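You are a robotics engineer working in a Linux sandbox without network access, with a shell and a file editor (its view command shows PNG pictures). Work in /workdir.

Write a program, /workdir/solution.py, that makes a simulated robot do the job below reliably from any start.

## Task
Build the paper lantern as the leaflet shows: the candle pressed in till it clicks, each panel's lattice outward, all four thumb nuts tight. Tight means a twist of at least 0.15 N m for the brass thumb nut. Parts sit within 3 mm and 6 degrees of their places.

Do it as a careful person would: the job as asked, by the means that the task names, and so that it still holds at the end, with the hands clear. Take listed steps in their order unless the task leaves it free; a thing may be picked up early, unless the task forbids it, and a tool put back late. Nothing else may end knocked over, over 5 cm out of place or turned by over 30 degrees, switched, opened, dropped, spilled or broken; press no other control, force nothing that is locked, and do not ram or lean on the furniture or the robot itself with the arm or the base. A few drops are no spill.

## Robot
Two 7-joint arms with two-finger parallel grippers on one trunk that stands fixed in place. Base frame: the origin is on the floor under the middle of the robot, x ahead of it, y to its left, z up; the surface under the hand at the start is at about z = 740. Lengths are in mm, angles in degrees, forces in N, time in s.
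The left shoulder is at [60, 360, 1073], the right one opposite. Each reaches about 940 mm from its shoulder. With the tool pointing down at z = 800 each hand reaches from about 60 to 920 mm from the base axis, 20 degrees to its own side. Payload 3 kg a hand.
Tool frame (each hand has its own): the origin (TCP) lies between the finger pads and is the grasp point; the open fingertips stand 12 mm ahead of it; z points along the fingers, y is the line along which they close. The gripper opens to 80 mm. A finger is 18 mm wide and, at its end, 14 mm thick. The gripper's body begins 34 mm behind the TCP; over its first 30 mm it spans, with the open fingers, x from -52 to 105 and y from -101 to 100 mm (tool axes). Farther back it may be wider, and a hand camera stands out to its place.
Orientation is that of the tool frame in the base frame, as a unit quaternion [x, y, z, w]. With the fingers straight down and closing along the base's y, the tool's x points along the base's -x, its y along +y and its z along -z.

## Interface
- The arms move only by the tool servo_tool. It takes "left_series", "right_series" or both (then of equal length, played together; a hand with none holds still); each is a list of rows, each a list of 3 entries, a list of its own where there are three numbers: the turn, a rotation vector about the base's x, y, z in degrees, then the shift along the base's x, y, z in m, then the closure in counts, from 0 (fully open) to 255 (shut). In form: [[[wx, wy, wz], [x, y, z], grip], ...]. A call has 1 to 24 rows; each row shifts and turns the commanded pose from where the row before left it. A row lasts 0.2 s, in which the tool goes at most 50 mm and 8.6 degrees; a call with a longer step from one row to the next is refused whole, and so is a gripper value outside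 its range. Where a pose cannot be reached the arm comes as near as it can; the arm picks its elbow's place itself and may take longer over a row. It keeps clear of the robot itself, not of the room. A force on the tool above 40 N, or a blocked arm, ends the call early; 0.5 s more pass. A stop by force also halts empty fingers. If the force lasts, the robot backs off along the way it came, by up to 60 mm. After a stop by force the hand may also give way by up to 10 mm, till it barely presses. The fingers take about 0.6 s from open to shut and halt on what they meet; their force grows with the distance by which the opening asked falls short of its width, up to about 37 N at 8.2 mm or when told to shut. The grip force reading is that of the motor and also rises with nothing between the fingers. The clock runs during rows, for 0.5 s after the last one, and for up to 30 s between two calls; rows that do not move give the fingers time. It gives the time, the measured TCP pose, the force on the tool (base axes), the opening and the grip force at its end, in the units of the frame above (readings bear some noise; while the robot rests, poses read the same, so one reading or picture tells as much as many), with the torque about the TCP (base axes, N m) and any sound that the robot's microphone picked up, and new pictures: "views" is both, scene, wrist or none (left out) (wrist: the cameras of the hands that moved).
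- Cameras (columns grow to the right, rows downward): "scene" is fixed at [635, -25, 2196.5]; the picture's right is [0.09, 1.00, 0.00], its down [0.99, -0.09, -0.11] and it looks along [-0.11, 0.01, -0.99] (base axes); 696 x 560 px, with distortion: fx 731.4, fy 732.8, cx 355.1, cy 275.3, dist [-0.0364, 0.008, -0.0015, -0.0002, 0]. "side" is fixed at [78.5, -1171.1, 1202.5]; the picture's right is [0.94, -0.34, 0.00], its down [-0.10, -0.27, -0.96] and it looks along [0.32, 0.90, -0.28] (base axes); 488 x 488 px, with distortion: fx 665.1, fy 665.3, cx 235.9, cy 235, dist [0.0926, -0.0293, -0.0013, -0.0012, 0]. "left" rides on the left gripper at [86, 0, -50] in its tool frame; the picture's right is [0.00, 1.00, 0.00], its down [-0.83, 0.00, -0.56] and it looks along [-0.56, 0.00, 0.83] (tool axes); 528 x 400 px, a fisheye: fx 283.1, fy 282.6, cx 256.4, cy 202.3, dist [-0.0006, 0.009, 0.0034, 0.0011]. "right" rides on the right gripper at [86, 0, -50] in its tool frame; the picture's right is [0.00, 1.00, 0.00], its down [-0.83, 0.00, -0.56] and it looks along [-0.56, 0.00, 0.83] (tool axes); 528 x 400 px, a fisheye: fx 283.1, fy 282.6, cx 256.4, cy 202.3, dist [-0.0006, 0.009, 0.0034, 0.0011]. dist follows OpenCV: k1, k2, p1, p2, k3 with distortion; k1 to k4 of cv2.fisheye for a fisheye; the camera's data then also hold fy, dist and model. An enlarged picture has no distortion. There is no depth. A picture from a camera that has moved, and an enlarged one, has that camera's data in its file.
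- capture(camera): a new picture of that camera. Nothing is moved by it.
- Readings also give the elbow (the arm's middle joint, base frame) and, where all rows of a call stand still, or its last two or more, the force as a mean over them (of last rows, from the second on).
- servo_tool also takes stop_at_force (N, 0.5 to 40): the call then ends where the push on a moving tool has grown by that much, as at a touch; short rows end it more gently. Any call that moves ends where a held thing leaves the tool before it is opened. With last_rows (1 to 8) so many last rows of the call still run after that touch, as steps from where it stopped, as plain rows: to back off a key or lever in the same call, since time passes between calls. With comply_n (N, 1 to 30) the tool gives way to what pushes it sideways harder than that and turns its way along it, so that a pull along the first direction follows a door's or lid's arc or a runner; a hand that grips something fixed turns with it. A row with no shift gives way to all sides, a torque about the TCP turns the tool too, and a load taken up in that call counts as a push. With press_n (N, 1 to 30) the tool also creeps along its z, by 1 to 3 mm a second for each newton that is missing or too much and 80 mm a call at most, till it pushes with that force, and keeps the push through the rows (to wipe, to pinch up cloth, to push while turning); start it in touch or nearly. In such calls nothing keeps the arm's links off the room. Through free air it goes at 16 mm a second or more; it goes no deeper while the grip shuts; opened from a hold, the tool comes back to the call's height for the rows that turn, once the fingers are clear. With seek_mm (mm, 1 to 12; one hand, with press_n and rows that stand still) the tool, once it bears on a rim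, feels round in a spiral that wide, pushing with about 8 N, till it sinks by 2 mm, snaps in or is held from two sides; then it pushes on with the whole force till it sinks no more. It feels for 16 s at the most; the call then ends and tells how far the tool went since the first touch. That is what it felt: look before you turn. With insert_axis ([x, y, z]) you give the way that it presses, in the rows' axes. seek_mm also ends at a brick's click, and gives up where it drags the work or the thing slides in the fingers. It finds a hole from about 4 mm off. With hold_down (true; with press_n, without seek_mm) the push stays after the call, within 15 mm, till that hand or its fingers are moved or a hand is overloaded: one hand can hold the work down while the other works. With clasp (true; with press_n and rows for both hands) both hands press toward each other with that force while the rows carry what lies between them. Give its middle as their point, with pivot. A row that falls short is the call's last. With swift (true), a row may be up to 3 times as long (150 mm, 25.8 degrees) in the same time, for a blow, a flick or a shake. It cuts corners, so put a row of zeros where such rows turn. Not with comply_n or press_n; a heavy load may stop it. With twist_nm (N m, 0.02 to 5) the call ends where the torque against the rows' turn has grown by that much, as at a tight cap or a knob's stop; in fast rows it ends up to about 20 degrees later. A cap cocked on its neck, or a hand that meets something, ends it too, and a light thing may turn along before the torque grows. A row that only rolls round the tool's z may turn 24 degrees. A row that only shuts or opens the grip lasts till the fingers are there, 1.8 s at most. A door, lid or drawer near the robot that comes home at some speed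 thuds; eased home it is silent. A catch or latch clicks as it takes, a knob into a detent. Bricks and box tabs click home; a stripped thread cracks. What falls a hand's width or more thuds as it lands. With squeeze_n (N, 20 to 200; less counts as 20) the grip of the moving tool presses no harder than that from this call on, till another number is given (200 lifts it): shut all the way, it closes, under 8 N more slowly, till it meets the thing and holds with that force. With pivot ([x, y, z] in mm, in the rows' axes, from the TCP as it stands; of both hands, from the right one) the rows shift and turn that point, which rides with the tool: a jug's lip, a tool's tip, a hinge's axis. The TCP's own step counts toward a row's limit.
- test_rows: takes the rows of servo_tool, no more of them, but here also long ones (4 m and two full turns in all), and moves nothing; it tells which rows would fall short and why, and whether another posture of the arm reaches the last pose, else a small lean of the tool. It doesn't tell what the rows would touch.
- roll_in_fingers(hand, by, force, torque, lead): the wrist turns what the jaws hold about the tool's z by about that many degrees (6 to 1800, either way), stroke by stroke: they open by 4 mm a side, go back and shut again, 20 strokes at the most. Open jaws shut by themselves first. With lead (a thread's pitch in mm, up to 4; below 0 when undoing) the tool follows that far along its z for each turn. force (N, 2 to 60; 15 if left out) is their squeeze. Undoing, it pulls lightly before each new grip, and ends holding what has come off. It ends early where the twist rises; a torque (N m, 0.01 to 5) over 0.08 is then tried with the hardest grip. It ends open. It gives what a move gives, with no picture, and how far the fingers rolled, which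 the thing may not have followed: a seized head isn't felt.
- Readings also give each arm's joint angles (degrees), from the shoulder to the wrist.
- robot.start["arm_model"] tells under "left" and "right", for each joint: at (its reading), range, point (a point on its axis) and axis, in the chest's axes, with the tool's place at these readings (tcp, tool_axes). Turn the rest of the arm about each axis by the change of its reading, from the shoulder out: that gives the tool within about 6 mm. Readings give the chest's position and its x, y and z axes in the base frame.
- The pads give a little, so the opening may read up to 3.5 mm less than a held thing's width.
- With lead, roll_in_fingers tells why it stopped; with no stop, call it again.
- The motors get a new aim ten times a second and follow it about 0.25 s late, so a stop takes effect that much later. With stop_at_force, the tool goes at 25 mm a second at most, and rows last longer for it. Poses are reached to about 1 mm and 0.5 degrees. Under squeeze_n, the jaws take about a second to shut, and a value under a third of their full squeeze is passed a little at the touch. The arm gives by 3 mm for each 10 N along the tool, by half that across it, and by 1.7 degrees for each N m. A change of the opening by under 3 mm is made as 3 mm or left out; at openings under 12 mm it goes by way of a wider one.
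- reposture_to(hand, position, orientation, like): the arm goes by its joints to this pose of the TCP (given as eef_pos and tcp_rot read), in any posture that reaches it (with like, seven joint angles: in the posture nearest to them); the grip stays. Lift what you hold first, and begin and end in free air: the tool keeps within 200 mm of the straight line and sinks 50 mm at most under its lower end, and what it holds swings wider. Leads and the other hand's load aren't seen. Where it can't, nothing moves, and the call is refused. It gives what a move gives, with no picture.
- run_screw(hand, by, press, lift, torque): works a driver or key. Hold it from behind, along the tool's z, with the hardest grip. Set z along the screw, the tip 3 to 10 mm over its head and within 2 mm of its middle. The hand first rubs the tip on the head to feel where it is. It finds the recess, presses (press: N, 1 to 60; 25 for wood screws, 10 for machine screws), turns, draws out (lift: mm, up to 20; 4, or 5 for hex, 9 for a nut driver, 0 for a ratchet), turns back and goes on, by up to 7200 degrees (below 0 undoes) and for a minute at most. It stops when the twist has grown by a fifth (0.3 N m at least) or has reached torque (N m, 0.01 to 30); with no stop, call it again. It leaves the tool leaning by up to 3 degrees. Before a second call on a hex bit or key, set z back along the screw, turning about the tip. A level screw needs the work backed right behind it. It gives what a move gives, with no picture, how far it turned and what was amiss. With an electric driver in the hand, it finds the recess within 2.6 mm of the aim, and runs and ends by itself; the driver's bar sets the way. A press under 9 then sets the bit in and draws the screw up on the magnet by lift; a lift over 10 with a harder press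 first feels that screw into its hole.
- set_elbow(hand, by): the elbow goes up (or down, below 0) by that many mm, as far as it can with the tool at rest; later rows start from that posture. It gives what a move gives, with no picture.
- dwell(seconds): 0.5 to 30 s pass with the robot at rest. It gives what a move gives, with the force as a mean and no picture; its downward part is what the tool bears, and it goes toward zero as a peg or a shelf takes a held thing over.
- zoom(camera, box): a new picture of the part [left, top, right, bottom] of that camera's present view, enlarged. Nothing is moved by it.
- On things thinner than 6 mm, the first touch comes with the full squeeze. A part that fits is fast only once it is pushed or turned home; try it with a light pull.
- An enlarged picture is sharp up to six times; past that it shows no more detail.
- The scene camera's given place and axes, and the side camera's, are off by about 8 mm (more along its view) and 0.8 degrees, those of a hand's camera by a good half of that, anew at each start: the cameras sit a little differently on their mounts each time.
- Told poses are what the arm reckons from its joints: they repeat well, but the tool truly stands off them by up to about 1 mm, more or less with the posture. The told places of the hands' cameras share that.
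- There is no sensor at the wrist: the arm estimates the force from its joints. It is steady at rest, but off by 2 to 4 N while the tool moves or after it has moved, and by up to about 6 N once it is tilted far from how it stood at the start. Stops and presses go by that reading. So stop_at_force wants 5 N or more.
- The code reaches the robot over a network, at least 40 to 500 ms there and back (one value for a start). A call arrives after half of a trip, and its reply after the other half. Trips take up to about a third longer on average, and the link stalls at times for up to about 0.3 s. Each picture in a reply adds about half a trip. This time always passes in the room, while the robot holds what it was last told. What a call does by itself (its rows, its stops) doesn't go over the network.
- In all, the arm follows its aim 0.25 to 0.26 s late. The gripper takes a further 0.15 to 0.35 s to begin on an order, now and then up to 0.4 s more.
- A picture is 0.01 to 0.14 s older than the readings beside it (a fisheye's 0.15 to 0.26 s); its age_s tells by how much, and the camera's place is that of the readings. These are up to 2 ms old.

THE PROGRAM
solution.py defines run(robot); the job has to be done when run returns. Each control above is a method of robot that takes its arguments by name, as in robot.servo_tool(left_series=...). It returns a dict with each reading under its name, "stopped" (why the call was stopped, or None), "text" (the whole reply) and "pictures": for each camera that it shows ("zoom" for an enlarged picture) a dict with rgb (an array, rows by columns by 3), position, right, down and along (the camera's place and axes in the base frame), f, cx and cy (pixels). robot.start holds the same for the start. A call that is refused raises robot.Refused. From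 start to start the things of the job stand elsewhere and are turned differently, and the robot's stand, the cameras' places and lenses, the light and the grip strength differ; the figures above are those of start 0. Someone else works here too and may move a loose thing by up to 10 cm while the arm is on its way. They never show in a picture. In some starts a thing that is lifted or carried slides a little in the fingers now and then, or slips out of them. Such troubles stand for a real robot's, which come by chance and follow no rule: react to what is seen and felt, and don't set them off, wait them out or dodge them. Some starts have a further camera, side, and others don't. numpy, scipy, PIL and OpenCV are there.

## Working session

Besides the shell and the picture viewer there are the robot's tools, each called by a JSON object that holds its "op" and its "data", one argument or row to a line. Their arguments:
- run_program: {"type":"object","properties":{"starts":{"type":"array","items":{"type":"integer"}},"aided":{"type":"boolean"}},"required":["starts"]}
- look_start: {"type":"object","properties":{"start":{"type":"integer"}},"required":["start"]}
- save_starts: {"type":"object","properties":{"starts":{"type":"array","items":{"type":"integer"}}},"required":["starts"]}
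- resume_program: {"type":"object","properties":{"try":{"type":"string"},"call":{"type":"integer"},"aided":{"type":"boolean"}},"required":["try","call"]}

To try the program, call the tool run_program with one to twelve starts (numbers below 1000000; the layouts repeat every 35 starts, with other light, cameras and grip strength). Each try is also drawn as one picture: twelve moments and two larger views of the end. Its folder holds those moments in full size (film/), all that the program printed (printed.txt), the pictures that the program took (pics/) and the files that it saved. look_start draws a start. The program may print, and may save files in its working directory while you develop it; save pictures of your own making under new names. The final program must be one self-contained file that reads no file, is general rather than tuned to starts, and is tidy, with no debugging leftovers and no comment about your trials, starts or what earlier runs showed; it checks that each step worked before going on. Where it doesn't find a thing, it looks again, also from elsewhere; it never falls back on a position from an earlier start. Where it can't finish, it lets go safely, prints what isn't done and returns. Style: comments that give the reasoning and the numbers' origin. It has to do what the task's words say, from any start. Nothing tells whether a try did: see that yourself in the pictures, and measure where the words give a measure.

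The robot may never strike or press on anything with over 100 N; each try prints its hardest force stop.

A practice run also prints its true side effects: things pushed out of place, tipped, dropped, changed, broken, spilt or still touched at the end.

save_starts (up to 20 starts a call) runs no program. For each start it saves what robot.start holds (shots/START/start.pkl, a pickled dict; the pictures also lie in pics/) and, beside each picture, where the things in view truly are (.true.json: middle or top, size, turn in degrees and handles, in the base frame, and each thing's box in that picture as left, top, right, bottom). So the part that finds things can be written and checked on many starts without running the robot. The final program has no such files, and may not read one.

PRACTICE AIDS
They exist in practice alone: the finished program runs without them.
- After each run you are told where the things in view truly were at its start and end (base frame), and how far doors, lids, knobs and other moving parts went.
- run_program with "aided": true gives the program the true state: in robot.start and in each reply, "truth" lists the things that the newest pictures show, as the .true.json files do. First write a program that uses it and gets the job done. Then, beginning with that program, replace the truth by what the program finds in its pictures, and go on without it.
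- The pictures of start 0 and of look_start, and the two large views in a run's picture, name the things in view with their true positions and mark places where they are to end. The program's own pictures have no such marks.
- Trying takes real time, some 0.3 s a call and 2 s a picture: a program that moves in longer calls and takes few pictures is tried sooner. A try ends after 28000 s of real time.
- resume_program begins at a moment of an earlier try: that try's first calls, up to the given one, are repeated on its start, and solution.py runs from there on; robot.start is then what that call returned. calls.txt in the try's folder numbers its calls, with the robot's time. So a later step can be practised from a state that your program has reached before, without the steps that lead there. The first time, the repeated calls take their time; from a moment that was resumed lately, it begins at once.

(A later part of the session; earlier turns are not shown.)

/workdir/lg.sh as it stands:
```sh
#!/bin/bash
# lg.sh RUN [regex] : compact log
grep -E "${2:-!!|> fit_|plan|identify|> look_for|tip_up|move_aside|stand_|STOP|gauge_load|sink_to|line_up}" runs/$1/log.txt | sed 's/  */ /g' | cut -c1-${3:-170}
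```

{"op": "run_program", "data": {
  "starts": [86,87,88,89,90,91,92,93,94,95,96,97]
}}

```text
start 86: the program ran to its end; ended at 1769 s after 717 calls; force stops 0; side effects: none; picture: runs/056_start86/film.png
truly, at the start (base frame, mm): lantern base middle [811.0, 35.0, 760.0], turned 99.0 degrees; lantern post middle [754.0, -114.0, 835.0], turned 6.0 degrees; paper panel middle [606.0, 230.0, 812.0], turned -68.0 degrees; lantern post middle [761.0, -174.0, 835.0], turned -84.0 degrees; paper panel middle [647.0, 246.0, 812.0], turned -68.0 degrees; lantern post middle [820.0, -167.0, 835.0], turned 96.0 degrees; paper panel middle [680.0, 259.0, 812.0], turned -68.0 degrees; lantern post middle [814.0, -108.0, 835.0], turned -174.0 degrees; paper panel middle [722.0, 276.0, 812.0], turned -68.0 degrees; lantern top frame middle [688.0, 484.0, 747.0], turned 91.0 degrees; candle middle [689.0, 48.0, 758.0], turned 90.0 degrees; brass thumb nut middle [486.0, -177.0, 748.0], turned -87.0 degrees; brass thumb nut middle [606.0, -96.0, 748.0], turned 43.0 degrees; brass thumb nut middle [629.0, 59.0, 748.0], turned 83.0 degrees; brass thumb nut middle [921.0, -165.0, 748.0], turned -131.0 degrees; post stand middle [787.0, -141.0, 754.0], turned -84.0 degrees
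truly, at the end (base frame, mm): lantern base middle [476.0, 41.0, 760.0], turned 141.0 degrees; lantern post middle [485.0, -43.0, 837.0], turned 47.0 degrees; paper panel middle [438.0, -6.0, 834.0], turned -38.0 degrees; lantern post middle [392.0, 31.0, 837.0], turned -42.0 degrees; paper panel middle [523.0, 3.0, 834.0], turned 52.0 degrees; lantern post middle [560.0, 50.0, 837.0], turned 137.0 degrees; paper panel middle [513.0, 87.0, 834.0], turned 142.0 degrees; lantern post middle [466.0, 125.0, 837.0], turned -132.0 degrees; paper panel middle [429.0, 78.0, 834.0], turned -128.0 degrees; lantern top frame middle [475.0, 41.0, 907.0], turned 52.0 degrees; candle middle [476.0, 41.0, 800.0], turned -108.0 degrees; brass thumb nut middle [466.0, 124.0, 922.0], turned -45.0 degrees; brass thumb nut middle [560.0, 50.0, 923.0], turned 72.0 degrees; brass thumb nut middle [392.0, 31.0, 922.0], turned -3.0 degrees; brass thumb nut middle [485.0, -43.0, 923.0], turned -94.0 degrees
The lantern is built.
real 2108s cpu 126s sim 1768s calls 717

start 87: the program ran to its end; ended at 1663 s after 636 calls; force stops 0; side effects: none; picture: runs/056_start87/film.png
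truly, at the start (base frame, mm): lantern base middle [684.0, 74.0, 760.0], turned -92.0 degrees; lantern post middle [601.0, -70.0, 835.0], turned 10.0 degrees; paper panel middle [642.0, 247.0, 812.0], turned -79.0 degrees; lantern post middle [611.0, -129.0, 835.0], turned -80.0 degrees; paper panel middle [686.0, 255.0, 812.0], turned -79.0 degrees; lantern post middle [670.0, -119.0, 835.0], turned 100.0 degrees; paper panel middle [721.0, 262.0, 812.0], turned -79.0 degrees; lantern post middle [660.0, -59.0, 835.0], turned -170.0 degrees; paper panel middle [765.0, 270.0, 812.0], turned -79.0 degrees; lantern top frame middle [682.0, 504.0, 747.0], turned 40.0 degrees; candle middle [738.0, -315.0, 758.0], turned 5.0 degrees; brass thumb nut middle [492.0, 77.0, 748.0], turned -169.0 degrees; brass thumb nut middle [768.0, -227.0, 748.0], turned -59.0 degrees; brass thumb nut middle [552.0, 85.0, 748.0], turned 107.0 degrees; brass thumb nut middle [532.0, -109.0, 748.0], turned -163.0 degrees; post stand middle [635.0, -94.0, 754.0], turned -80.0 degrees
truly, at the end (base frame, mm): lantern base middle [438.0, 150.0, 760.0], turned -121.0 degrees; lantern post middle [458.0, 68.0, 837.0], turned 55.0 degrees; paper panel middle [407.0, 99.0, 835.0], turned -31.0 degrees; lantern post middle [356.0, 130.0, 837.0], turned -34.0 degrees; paper panel middle [489.0, 119.0, 834.0], turned 59.0 degrees; lantern post middle [520.0, 171.0, 837.0], turned 145.0 degrees; paper panel middle [469.0, 202.0, 834.0], turned 150.0 degrees; lantern post middle [417.0, 233.0, 837.0], turned -125.0 degrees; paper panel middle [386.0, 181.0, 834.0], turned -120.0 degrees; lantern top frame middle [437.0, 151.0, 907.0], turned -30.0 degrees; candle middle [438.0, 150.0, 800.0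], turned -16.0 degrees; brass thumb nut middle [458.0, 68.0, 923.0], turned 143.0 degrees; brass thumb nut middle [417.0, 233.0, 922.0], turned 9.0 degrees; brass thumb nut middle [356.0, 130.0, 922.0], turned 53.0 degrees; brass thumb nut middle [520.0, 171.0, 923.0], turned -88.0 degrees
The lantern is built.
real 2018s cpu 131s sim 1663s calls 636

start 88: the program ran to its end; ended at 2007 s after 722 calls; force stops 0; side effects: none; picture: runs/056_start88/film.png
truly, at the start (base frame, mm): lantern base middle [712.0, 142.0, 760.0], turned -86.0 degrees; lantern post middle [728.0, -30.0, 835.0], turned 4.0 degrees; paper panel middle [628.0, 391.0, 812.0], turned -112.0 degrees; lantern post middle [732.0, -90.0, 835.0], turned -86.0 degrees; paper panel middle [669.0, 374.0, 812.0], turned -112.0 degrees; lantern post middle [792.0, -86.0, 835.0], turned 94.0 degrees; paper panel middle [702.0, 361.0, 812.0], turned -112.0 degrees; lantern post middle [788.0, -26.0, 835.0], turned -176.0 degrees; paper panel middle [743.0, 344.0, 812.0], turned -112.0 degrees; lantern top frame middle [632.0, 618.0, 747.0], turned 117.0 degrees; candle middle [903.0, -153.0, 758.0], turned 52.0 degrees; brass thumb nut middle [532.0, 70.0, 748.0], turned -42.0 degrees; brass thumb nut middle [533.0, -35.0, 748.0], turned -102.0 degrees; brass thumb nut middle [653.0, -60.0, 748.0], turned -175.0 degrees; brass thumb nut middle [834.0, -150.0, 748.0], turned -119.0 degrees; panel stand middle [685.0, 368.0, 753.0], turned -112.0 degrees
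truly, at the end (base frame, mm): lantern base middle [428.0, 154.0, 760.0], turned -119.0 degrees; lantern post middle [347.0, 131.0, 837.0], turned -34.0 degrees; paper panel middle [458.0, 206.0, 835.0], turned 151.0 degrees; lantern post middle [451.0, 72.0, 837.0], turned 57.0 degrees; paper panel middle [480.0, 124.0, 834.0], turned 61.0 degrees; lantern post middle [510.0, 177.0, 837.0], turned 148.0 degrees; paper panel middle [399.0, 102.0, 834.0], turned -29.0 degrees; lantern post middle [406.0, 235.0, 837.0], turned -123.0 degrees; paper panel middle [376.0, 183.0, 834.0], turned -119.0 degrees; lantern top frame middle [429.0, 154.0, 907.0], turned 61.0 degrees; candle middle [428.0, 154.0, 800.0], turned -24.0 degrees; brass thumb nut middle [510.0, 177.0, 923.0], turned -76.0 degrees; brass thumb nut middle [451.0, 72.0, 923.0], turned -141.0 degrees; brass thumb nut middle [406.0, 235.0, 922.0], turned -89.0 degrees; brass thumb nut middle [346.0, 131.0, 922.0], turned -39.0 degrees
Setback: the frame is no longer where it was measured
The lantern is built.
real 2253s cpu 135s sim 2007s calls 722

start 89: the program ran to its end; ended at 1564 s after 629 calls; force stops 0; side effects: none; picture: runs/056_start89/film.png
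truly, at the start (base frame, mm): lantern base middle [775.0, 4.0, 760.0], turned -170.0 degrees; lantern post middle [760.0, -135.0, 835.0], turned -2.0 degrees; paper panel middle [654.0, 212.0, 812.0], turned -86.0 degrees; lantern post middle [758.0, -195.0, 835.0], turned -92.0 degrees; paper panel middle [699.0, 215.0, 812.0], turned -86.0 degrees; lantern post middle [818.0, -197.0, 835.0], turned 88.0 degrees; paper panel middle [734.0, 218.0, 812.0], turned -86.0 degrees; lantern post middle [820.0, -137.0, 835.0], turned 178.0 degrees; paper panel middle [778.0, 221.0, 812.0], turned -86.0 degrees; lantern top frame middle [578.0, 433.0, 747.0], turned 98.0 degrees; candle middle [579.0, -358.0, 758.0], turned -38.0 degrees; brass thumb nut middle [698.0, -158.0, 748.0], turned -146.0 degrees; brass thumb nut middle [752.0, -270.0, 748.0], turned -60.0 degrees; brass thumb nut middle [505.0, 93.0, 748.0], turned -124.0 degrees; brass thumb nut middle [552.0, -239.0, 748.0], turned 154.0 degrees; panel stand middle [716.0, 217.0, 753.0], turned -86.0 degrees
truly, at the end (base frame, mm): lantern base middle [449.0, -86.0, 760.0], turned -140.0 degrees; lantern post middle [442.0, -170.0, 837.0], turned 36.0 degrees; paper panel middle [403.0, -124.0, 834.0], turned -49.0 degrees; lantern post middle [365.0, -79.0, 837.0], turned -53.0 degrees; paper panel middle [495.0, -47.0, 834.0], turned 131.0 degrees; lantern post middle [534.0, -93.0, 837.0], turned 126.0 degrees; paper panel middle [488.0, -132.0, 834.0], turned 41.0 degrees; lantern post middle [456.0, -1.0, 837.0], turned -144.0 degrees; paper panel middle [410.0, -40.0, 834.0], turned -139.0 degrees; lantern top frame middle [450.0, -85.0, 907.0], turned 40.0 degrees; candle middle [449.0, -86.0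, 800.0], turned -35.0 degrees; brass thumb nut middle [534.0, -93.0, 922.0], turned -134.0 degrees; brass thumb nut middle [365.0, -79.0, 922.0], turned -39.0 degrees; brass thumb nut middle [456.0, -1.0, 922.0], turned -107.0 degrees; brass thumb nut middle [442.0, -170.0, 922.0], turned 168.0 degrees
The lantern is built.
real 1868s cpu 94s sim 1564s calls 629

start 90: the program ran to its end; ended at 1599 s after 723 calls; force stops 0; side effects: none; picture: runs/056_start90/film.png
truly, at the start (base frame, mm): lantern base middle [535.0, -128.0, 760.0], turned -49.0 degrees; lantern post middle [769.0, -129.0, 835.0], turned -10.0 degrees; paper panel middle [729.0, 50.0, 812.0], turned -70.0 degrees; lantern post middle [759.0, -188.0, 835.0], turned -100.0 degrees; paper panel middle [771.0, 65.0, 812.0], turned -70.0 degrees; lantern post middle [818.0, -199.0, 835.0], turned 80.0 degrees; paper panel middle [805.0, 78.0, 812.0], turned -70.0 degrees; lantern post middle [828.0, -140.0, 835.0], turned 170.0 degrees; paper panel middle [846.0, 93.0, 812.0], turned -70.0 degrees; lantern top frame middle [662.0, 293.0, 747.0], turned -147.0 degrees; candle middle [691.0, -364.0, 758.0], turned 108.0 degrees; brass thumb nut middle [883.0, -395.0, 748.0], turned 2.0 degrees; brass thumb nut middle [487.0, -335.0, 748.0], turned -162.0 degrees; brass thumb nut middle [722.0, -266.0, 748.0], turned -153.0 degrees; brass thumb nut middle [830.0, -277.0, 748.0], turned -3.0 degrees; panel stand middle [788.0, 71.0, 753.0], turned -70.0 degrees
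truly, at the end (base frame, mm): lantern base middle [508.0, -96.0, 760.0], turned -47.0 degrees; lantern post middle [423.0, -93.0, 837.0], turned -51.0 degrees; paper panel middle [464.0, -137.0, 834.0], turned -46.0 degrees; lantern post middle [505.0, -181.0, 837.0], turned 39.0 degrees; paper panel middle [549.0, -140.0, 834.0], turned 44.0 degrees; lantern post middle [593.0, -99.0, 837.0], turned 129.0 degrees; paper panel middle [467.0, -53.0, 834.0], turned -136.0 degrees; lantern post middle [511.0, -11.0, 837.0], turned -140.0 degrees; paper panel middle [551.0, -55.0, 834.0], turned 134.0 degrees; lantern top frame middle [508.0, -95.0, 907.0], turned 133.0 degrees; candle middle [508.0, -96.0, 800.0], turned 150.0 degrees; brass thumb nut middle [505.0, -181.0, 923.0], turned -55.0 degrees; brass thumb nut middle [511.0, -11.0, 922.0], turned -112.0 degrees; brass thumb nut middle [423.0, -93.0, 922.0], turned -102.0 degrees; brass thumb nut middle [593.0, -99.0, 923.0], turned 30.0 degrees
Setback: the right arm was stopped on its way: stopped in row 5 (right hand): the held thing left the tool; the commanded pose is now the measured one
Setback: the post doesn't go into its place
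The lantern is built.
real 1949s cpu 92s sim 1599s calls 723

start 91: the program ran to its end; ended at 1577 s after 680 calls; force stops 0; side effects: none; picture: runs/056_start91/film.png
truly, at the start (base frame, mm): lantern base middle [553.0, 6.0, 760.0], turned 5.0 degrees; lantern post middle [712.0, -58.0, 835.0], turned 22.0 degrees; paper panel middle [660.0, 202.0, 812.0], turned -97.0 degrees; lantern post middle [734.0, -113.0, 835.0], turned -68.0 degrees; paper panel middle [704.0, 197.0, 812.0], turned -97.0 degrees; lantern post middle [790.0, -91.0, 835.0], turned 112.0 degrees; paper panel middle [739.0, 192.0, 812.0], turned -97.0 degrees; lantern post middle [767.0, -35.0, 835.0], turned -158.0 degrees; paper panel middle [783.0, 186.0, 812.0], turned -97.0 degrees; lantern top frame middle [667.0, 401.0, 747.0], turned 145.0 degrees; candle middle [746.0, -244.0, 758.0], turned -170.0 degrees; brass thumb nut middle [639.0, -172.0, 748.0], turned -49.0 degrees; brass thumb nut middle [672.0, -377.0, 748.0], turned 176.0 degrees; brass thumb nut middle [487.0, -332.0, 748.0], turned 13.0 degrees; brass thumb nut middle [545.0, -108.0, 748.0], turned -107.0 degrees; post stand middle [751.0, -74.0, 754.0], turned -68.0 degrees
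truly, at the end (base frame, mm): lantern base middle [465.0, 59.0, 760.0], turned -36.0 degrees; lantern post middle [477.0, -25.0, 837.0], turned 50.0 degrees; paper panel middle [429.0, 10.0, 834.0], turned -36.0 degrees; lantern post middle [381.0, 46.0, 837.0], turned -40.0 degrees; paper panel middle [513.0, 24.0, 834.0], turned 54.0 degrees; lantern post middle [548.0, 72.0, 837.0], turned 139.0 degrees; paper panel middle [499.0, 108.0, 834.0], turned 145.0 degrees; lantern post middle [451.0, 143.0, 837.0], turned -130.0 degrees; paper panel middle [416.0, 94.0, 834.0], turned -125.0 degrees; lantern top frame middle [465.0, 60.0, 907.0], turned 144.0 degrees; candle middle [465.0, 59.0, 800.0], turned -106.0 degrees; brass thumb nut middle [477.0, -24.0, 922.0], turned -88.0 degrees; brass thumb nut middle [381.0, 46.0, 922.0], turned -110.0 degrees; brass thumb nut middle [451.0, 143.0, 922.0], turned 81.0 degrees; brass thumb nut middle [548.0, 72.0, 922.0], turned -172.0 degrees
The lantern is built.
real 1953s cpu 94s sim 1577s calls 680

start 92: the program ran to its end; ended at 1553 s after 651 calls; force stops 0; side effects: none; picture: runs/056_start92/film.png
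truly, at the start (base frame, mm): lantern base middle [526.0, 4.0, 760.0], turned 76.0 degrees; lantern post middle [663.0, -131.0, 835.0], turned 11.0 degrees; paper panel middle [511.0, 205.0, 812.0], turned -76.0 degrees; lantern post middle [675.0, -190.0, 835.0], turned -79.0 degrees; paper panel middle [554.0, 216.0, 812.0], turned -76.0 degrees; lantern post middle [734.0, -178.0, 835.0], turned 101.0 degrees; paper panel middle [589.0, 224.0, 812.0], turned -76.0 degrees; lantern post middle [722.0, -119.0, 835.0], turned -169.0 degrees; paper panel middle [632.0, 235.0, 812.0], turned -76.0 degrees; lantern top frame middle [583.0, 440.0, 747.0], turned 95.0 degrees; candle middle [668.0, -3.0, 758.0], turned -123.0 degrees; brass thumb nut middle [809.0, -347.0, 748.0], turned -95.0 degrees; brass thumb nut middle [471.0, -203.0, 748.0], turned -15.0 degrees; brass thumb nut middle [527.0, -263.0, 748.0], turned 15.0 degrees; brass thumb nut middle [693.0, -268.0, 748.0], turned -45.0 degrees; panel stand middle [571.0, 220.0, 753.0], turned -76.0 degrees
truly, at the end (base frame, mm): lantern base middle [424.0, -21.0, 760.0], turned 43.0 degrees; lantern post middle [339.0, -19.0, 837.0], turned -50.0 degrees; paper panel middle [380.0, -62.0, 834.0], turned -46.0 degrees; lantern post middle [421.0, -105.0, 837.0], turned 40.0 degrees; paper panel middle [467.0, 20.0, 834.0], turned 134.0 degrees; lantern post middle [426.0, 63.0, 837.0], turned -141.0 degrees; paper panel middle [465.0, -64.0, 834.0], turned 44.0 degrees; lantern post middle [509.0, -23.0, 837.0], turned 129.0 degrees; paper panel middle [383.0, 22.0, 834.0], turned -136.0 degrees; lantern top frame middle [424.0, -20.0, 907.0], turned 43.0 degrees; candle middle [424.0, -21.0, 800.0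], turned -100.0 degrees; brass thumb nut middle [426.0, 63.0, 922.0], turned -40.0 degrees; brass thumb nut middle [421.0, -105.0, 922.0], turned -79.0 degrees; brass thumb nut middle [339.0, -19.0, 922.0], turned 60.0 degrees; brass thumb nut middle [509.0, -23.0, 922.0], turned 4.0 degrees
Setback: the candle has been moved
The lantern is built.
real 1873s cpu 86s sim 1553s calls 651

start 93: the program ran to its end; ended at 1733 s after 674 calls; force stops 0; side effects: none; picture: runs/056_start93/film.png
truly, at the start (base frame, mm): lantern base middle [748.0, 47.0, 760.0], turned 102.0 degrees; lantern post middle [763.0, -118.0, 835.0], turned 14.0 degrees; paper panel middle [624.0, 221.0, 812.0], turned -75.0 degrees; lantern post middle [777.0, -177.0, 835.0], turned -76.0 degrees; paper panel middle [667.0, 232.0, 812.0], turned -75.0 degrees; lantern post middle [836.0, -163.0, 835.0], turned 104.0 degrees; paper panel middle [702.0, 241.0, 812.0], turned -75.0 degrees; lantern post middle [822.0, -104.0, 835.0], turned -166.0 degrees; paper panel middle [745.0, 253.0, 812.0], turned -75.0 degrees; lantern top frame middle [657.0, 459.0, 747.0], turned -84.0 degrees; candle middle [553.0, -117.0, 758.0], turned -24.0 degrees; brass thumb nut middle [553.0, -178.0, 748.0], turned 7.0 degrees; brass thumb nut middle [663.0, -154.0, 748.0], turned 26.0 degrees; brass thumb nut middle [512.0, -11.0, 748.0], turned -128.0 degrees; brass thumb nut middle [738.0, -267.0, 748.0], turned 81.0 degrees; panel stand middle [684.0, 237.0, 753.0], turned -75.0 degrees
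truly, at the end (base frame, mm): lantern base middle [435.0, 154.0, 760.0], turned 61.0 degrees; lantern post middle [458.0, 72.0, 837.0], turned 57.0 degrees; paper panel middle [406.0, 101.0, 834.0], turned -29.0 degrees; lantern post middle [353.0, 130.0, 837.0], turned -29.0 degrees; paper panel middle [464.0, 206.0, 834.0], turned 151.0 degrees; lantern post middle [516.0, 177.0, 837.0], turned 148.0 degrees; paper panel middle [487.0, 125.0, 834.0], turned 61.0 degrees; lantern post middle [412.0, 236.0, 837.0], turned -119.0 degrees; paper panel middle [382.0, 182.0, 834.0], turned -119.0 degrees; lantern top frame middle [435.0, 154.0, 907.0], turned -118.0 degrees; candle middle [435.0, 154.0, 800.0], turned -33.0 degrees; brass thumb nut middle [412.0, 236.0, 922.0], turned 71.0 degrees; brass thumb nut middle [353.0, 130.0, 922.0], turned 99.0 degrees; brass thumb nut middle [458.0, 72.0, 922.0], turned 173.0 degrees; brass thumb nut middle [516.0, 177.0, 922.0], turned 154.0 degrees
Setback: the nut has slipped from the fingers
The lantern is built.
real 2084s cpu 136s sim 1733s calls 674

start 94: the program ran to its end; ended at 1441 s after 613 calls; force stops 0; side effects: none; picture: runs/056_start94/film.png
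truly, at the start (base frame, mm): lantern base middle [520.0, -20.0, 760.0], turned -155.0 degrees; lantern post middle [708.0, -141.0, 835.0], turned -1.0 degrees; paper panel middle [679.0, 125.0, 812.0], turned -88.0 degrees; lantern post middle [707.0, -201.0, 835.0], turned -91.0 degrees; paper panel middle [723.0, 126.0, 812.0], turned -88.0 degrees; lantern post middle [767.0, -202.0, 835.0], turned 89.0 degrees; paper panel middle [759.0, 127.0, 812.0], turned -88.0 degrees; lantern post middle [768.0, -142.0, 835.0], turned 179.0 degrees; paper panel middle [803.0, 129.0, 812.0], turned -88.0 degrees; lantern top frame middle [705.0, 346.0, 747.0], turned 30.0 degrees; candle middle [621.0, -273.0, 758.0], turned -13.0 degrees; brass thumb nut middle [430.0, -338.0, 748.0], turned 112.0 degrees; brass thumb nut middle [495.0, -159.0, 748.0], turned -121.0 degrees; brass thumb nut middle [686.0, -265.0, 748.0], turned 67.0 degrees; brass thumb nut middle [672.0, -392.0, 748.0], turned -115.0 degrees; post stand middle [737.0, -172.0, 754.0], turned -91.0 degrees
truly, at the end (base frame, mm): lantern base middle [480.0, 19.0, 760.0], turned -129.0 degrees; lantern post middle [488.0, -65.0, 837.0], turned 46.0 degrees; paper panel middle [433.0, 57.0, 834.0], turned -129.0 degrees; lantern post middle [395.0, 11.0, 837.0], turned -43.0 degrees; paper panel middle [526.0, -19.0, 834.0], turned 51.0 degrees; lantern post middle [564.0, 28.0, 837.0], turned 136.0 degrees; paper panel middle [518.0, 66.0, 834.0], turned 141.0 degrees; lantern post middle [471.0, 104.0, 837.0], turned -133.0 degrees; paper panel middle [442.0, -27.0, 834.0], turned -39.0 degrees; lantern top frame middle [480.0, 20.0, 907.0], turned -39.0 degrees; candle middle [480.0, 19.0,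 800.0], turned 37.0 degrees; brass thumb nut middle [471.0, 104.0, 922.0], turned 149.0 degrees; brass thumb nut middle [488.0, -65.0, 923.0], turned -94.0 degrees; brass thumb nut middle [564.0, 28.0, 923.0], turned 104.0 degrees; brass thumb nut middle [395.0, 11.0, 922.0], turned -88.0 degrees
Setback: the base is no longer where it was measured
The lantern is built.
real 1787s cpu 87s sim 1441s calls 613

start 95: the program ran to its end; ended at 242 s after 110 calls; force stops 0; side effects: none; picture: runs/056_start95/film.png
truly, at the start (base frame, mm): lantern base middle [714.0, -30.0, 760.0], turned 92.0 degrees; lantern post middle [786.0, -188.0, 835.0], turned 6.0 degrees; paper panel middle [644.0, 151.0, 812.0], turned -59.0 degrees; lantern post middle [792.0, -248.0, 835.0], turned -84.0 degrees; paper panel middle [682.0, 174.0, 812.0], turned -59.0 degrees; lantern post middle [852.0, -242.0, 835.0], turned 96.0 degrees; paper panel middle [712.0, 193.0, 812.0], turned -59.0 degrees; lantern post middle [846.0, -182.0, 835.0], turned -174.0 degrees; paper panel middle [750.0, 216.0, 812.0], turned -59.0 degrees; lantern top frame middle [783.0, 381.0, 747.0], turned 90.0 degrees; candle middle [840.0, -101.0, 758.0], turned -167.0 degrees; brass thumb nut middle [545.0, -256.0, 748.0], turned 176.0 degrees; brass thumb nut middle [661.0, -382.0, 748.0], turned 65.0 degrees; brass thumb nut middle [787.0, -362.0, 748.0], turned 31.0 degrees; brass thumb nut middle [510.0, -93.0, 748.0], turned 40.0 degrees; panel stand middle [697.0, 184.0, 753.0], turned -59.0 degrees
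truly, at the end (base frame, mm): lantern base middle [455.0, 79.0, 760.0], turned 55.0 degrees; lantern post middle [791.0, -226.0, 835.0], turned 6.0 degrees; paper panel middle [644.0, 151.0, 812.0], turned -59.0 degrees; lantern post middle [802.0, -284.0, 835.0], turned -80.0 degrees; paper panel middle [682.0, 174.0, 812.0], turned -59.0 degrees; lantern post middle [860.0, -273.0, 835.0], turned 101.0 degrees; paper panel middle [712.0, 193.0, 812.0], turned -59.0 degrees; lantern post middle [849.0, -215.0, 835.0], turned -169.0 degrees; paper panel middle [750.0, 216.0, 812.0], turned -59.0 degrees; lantern top frame middle [783.0, 381.0, 747.0], turned 90.0 degrees; candle middle [840.0, -101.0, 758.0], turned -167.0 degrees; brass thumb nut middle [545.0, -256.0, 748.0], turned 176.0 degrees; brass thumb nut middle [661.0, -382.0, 748.0], turned 65.0 degrees; brass thumb nut middle [787.0, -362.0, 748.0], turned 31.0 degrees; brass thumb nut middle [510.0, -93.0, 748.0], turned 40.0 degrees
Setback: the candle lies where no hand gets at it
Setback: the candle lies where no hand gets at it
Setback: the candle lies where no hand gets at it
Setback: the candle lies where no hand gets at it
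Setback: the candle lies where no hand gets at it
Setback: the candle lies where no hand gets at it
Setback: the candle lies where no hand gets at it
Setback: the candle lies where no hand gets at it
Setback: the candle lies where no hand gets at it
Giving up: a step failed again and again
Not done, left to fit: 1 of 1 candle, 4 of 4 posts, 4 of 4 panels, 1 of 1 top frame, 4 of 4 thumb nuts
real 252s cpu 42s sim 242s calls 110

start 96: the program ran to its end; ended at 1999 s after 785 calls; force stops 0; side effects: none; picture: runs/056_start96/film.png
truly, at the start (base frame, mm): lantern base middle [713.0, -16.0, 760.0], turned 101.0 degrees; lantern post middle [590.0, -170.0, 835.0], turned -18.0 degrees; paper panel middle [523.0, 162.0, 812.0], turned -63.0 degrees; lantern post middle [571.0, -227.0, 835.0], turned -108.0 degrees; paper panel middle [563.0, 182.0, 812.0], turned -63.0 degrees; lantern post middle [628.0, -246.0, 835.0], turned 72.0 degrees; paper panel middle [595.0, 198.0, 812.0], turned -63.0 degrees; lantern post middle [647.0, -189.0, 835.0], turned 162.0 degrees; paper panel middle [634.0, 218.0, 812.0], turned -63.0 degrees; lantern top frame middle [687.0, 430.0, 747.0], turned -172.0 degrees; candle middle [700.0, -333.0, 758.0], turned -97.0 degrees; brass thumb nut middle [494.0, -228.0, 748.0], turned 165.0 degrees; brass thumb nut middle [574.0, -383.0, 748.0], turned -142.0 degrees; brass thumb nut middle [746.0, -134.0, 748.0], turned -167.0 degrees; brass thumb nut middle [477.0, -52.0, 748.0], turned -171.0 degrees; panel stand middle [579.0, 190.0, 753.0], turned -63.0 degrees
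truly, at the end (base frame, mm): lantern base middle [424.0, -46.0, 760.0], turned 131.0 degrees; lantern post middle [418.0, -130.0, 837.0], turned 37.0 degrees; paper panel middle [379.0, -85.0, 834.0], turned -48.0 degrees; lantern post middle [340.0, -40.0, 837.0], turned -53.0 degrees; paper panel middle [464.0, -91.0, 834.0], turned 42.0 degrees; lantern post middle [509.0, -52.0, 837.0], turned 127.0 degrees; paper panel middle [469.0, -6.0, 834.0], turned 132.0 degrees; lantern post middle [430.0, 39.0, 837.0], turned -143.0 degrees; paper panel middle [385.0, -1.0, 834.0], turned -138.0 degrees; lantern top frame middle [425.0, -46.0, 907.0], turned 131.0 degrees; candle middle [424.0, -46.0, 800.0], turned -73.0 degrees; brass thumb nut middle [509.0, -52.0, 922.0], turned 180.0 degrees; brass thumb nut middle [418.0, -130.0, 922.0], turned -162.0 degrees; brass thumb nut middle [340.0, -40.0, 922.0], turned -150.0 degrees; brass thumb nut middle [430.0, 39.0, 922.0], turned -157.0 degrees
Setback: the nut has slipped from the fingers
Setback: the nut has slipped from the fingers
The lantern is built.
real 2273s cpu 178s sim 1999s calls 785

start 97: the program ran to its end; ended at 1650 s after 630 calls; force stops 0; side effects: none; picture: runs/056_start97/film.png
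truly, at the start (base frame, mm): lantern base middle [775.0, 94.0, 760.0], turned 66.0 degrees; lantern post middle [763.0, -54.0, 835.0], turned 6.0 degrees; paper panel middle [713.0, 283.0, 812.0], turned -87.0 degrees; lantern post middle [769.0, -114.0, 835.0], turned -84.0 degrees; paper panel middle [758.0, 286.0, 812.0], turned -87.0 degrees; lantern post middle [829.0, -108.0, 835.0], turned 96.0 degrees; paper panel middle [793.0, 287.0, 812.0], turned -87.0 degrees; lantern post middle [823.0, -48.0, 835.0], turned -174.0 degrees; paper panel middle [837.0, 289.0, 812.0], turned -87.0 degrees; lantern top frame middle [714.0, 502.0, 747.0], turned -148.0 degrees; candle middle [606.0, 242.0, 758.0], turned 74.0 degrees; brass thumb nut middle [630.0, -79.0, 748.0], turned 177.0 degrees; brass thumb nut middle [581.0, -79.0, 748.0], turned 102.0 degrees; brass thumb nut middle [715.0, -194.0, 748.0], turned 99.0 degrees; brass thumb nut middle [604.0, 67.0, 748.0], turned 88.0 degrees; post stand middle [796.0, -81.0, 754.0], turned -84.0 degrees
truly, at the end (base frame, mm): lantern base middle [469.0, 82.0, 760.0], turned 56.0 degrees; lantern post middle [485.0, 0.0, 837.0], turned 54.0 degrees; paper panel middle [436.0, 33.0, 835.0], turned -33.0 degrees; lantern post middle [386.0, 66.0, 837.0], turned -38.0 degrees; paper panel middle [519.0, 49.0, 834.0], turned 56.0 degrees; lantern post middle [553.0, 98.0, 837.0], turned 142.0 degrees; paper panel middle [503.0, 132.0, 834.0], turned 147.0 degrees; lantern post middle [453.0, 165.0, 837.0], turned -126.0 degrees; paper panel middle [420.0, 115.0, 834.0], turned -124.0 degrees; lantern top frame middle [469.0, 83.0, 907.0], turned 146.0 degrees; candle middle [469.0, 82.0, 800.0], turned 55.0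 degrees; brass thumb nut middle [553.0, 98.0, 922.0], turned 106.0 degrees; brass thumb nut middle [386.0, 66.0, 922.0], turned 36.0 degrees; brass thumb nut middle [453.0, 165.0, 922.0], turned 176.0 degrees; brass thumb nut middle [485.0, 0.0, 922.0], turned 40.0 degrees
The lantern is built.
real 2008s cpu 126s sim 1650s calls 630
```

```bash
cd /workdir; ls runs/056_start95 | grep -v '^f[0-9]'; ./lg.sh 056_start95 'make_way|drag|grasp|plan|!!|move_aside|find_again|touch|STOP' 170 | head -24; cat truth.py | head -30
```

```text
calls.txt
film
film.png
log.txt
pics
printed.txt
solution.py
step100.pkl
step101.pkl
step102.pkl
step103.pkl
step104.pkl
step105.pkl
step106.pkl
step107.pkl
step42.pkl
step54.pkl
step97.pkl
 42 78 > make_way 
 42 78 > drag post stand(818.5 -218.4 740.0|5.6 0.0 0.0) [ 3.87 -39.81 0. ]
 46 105 > grasp right post(786.1 -190.3 768.0|5.4 -0.1 -0.1) grip(0.0 0.0 122.0|180.0 0.0 180.0)c0.0
 49 110 grasp => [-0. 0. 1.]
 52 116 > find_again right post stand(823.6 -256.7 740.0|5.7 0.0 0.0)
 56 124 plan => left base(715.2 -32.2 740.0|1.4 0.0 0.0) grip(0.0 0.0 42.5|135.0 0.0 180.0)c0.0 seat(455.0 80.0 740.0|-35.3 0.0 0.0)
 59 130 > grasp left base(714.4 -30.4 740.0|1.2 0.0 0.0) grip(0.0 0.0 42.5|135.0 0.0 180.0)c0.0
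 63 139 grasp => [0. 0. 1.]
 68 150 touch stopped in row 11 F [0.2, 0.8, -6.7] T [-0.18, -0.01, 0.01] o 43.0
 100 224 !! plan no grip takes the candle to its place
 100 224 > move_aside 
 100 224 !! plan no grip takes the candle to its place
 100 224 !! plan no grip takes the candle to its place
 100 224 !! draw_lantern_off the candle lies where no hand gets at it
 101 224 !! plan no grip takes the candle to its place
 101 224 > move_aside 
 101 224 !! plan no grip takes the candle to its place
 101 224 !! plan no grip takes the candle to its place
 101 224 !! draw_lantern_off the candle lies where no hand gets at it
 102 224 !! plan no grip takes the candle to its place
 102 224 > move_aside 
 102 224 !! plan no grip takes the candle to its place
 102 224 !! plan no grip takes the candle to its place
 102 224 !! draw_lantern_off the candle lies where no hand gets at it
import json,glob,pickle,numpy as np
def things(i):
    out=[]
    for f in glob.glob(f'/workdir/shots/{i}/pics/*.true.json'):
        for t in json.load(open(f))['things']:
            if not any(o['name']==t['name'] and o['centre']==t['centre'] for o in out): out.append(t)
    return out
```

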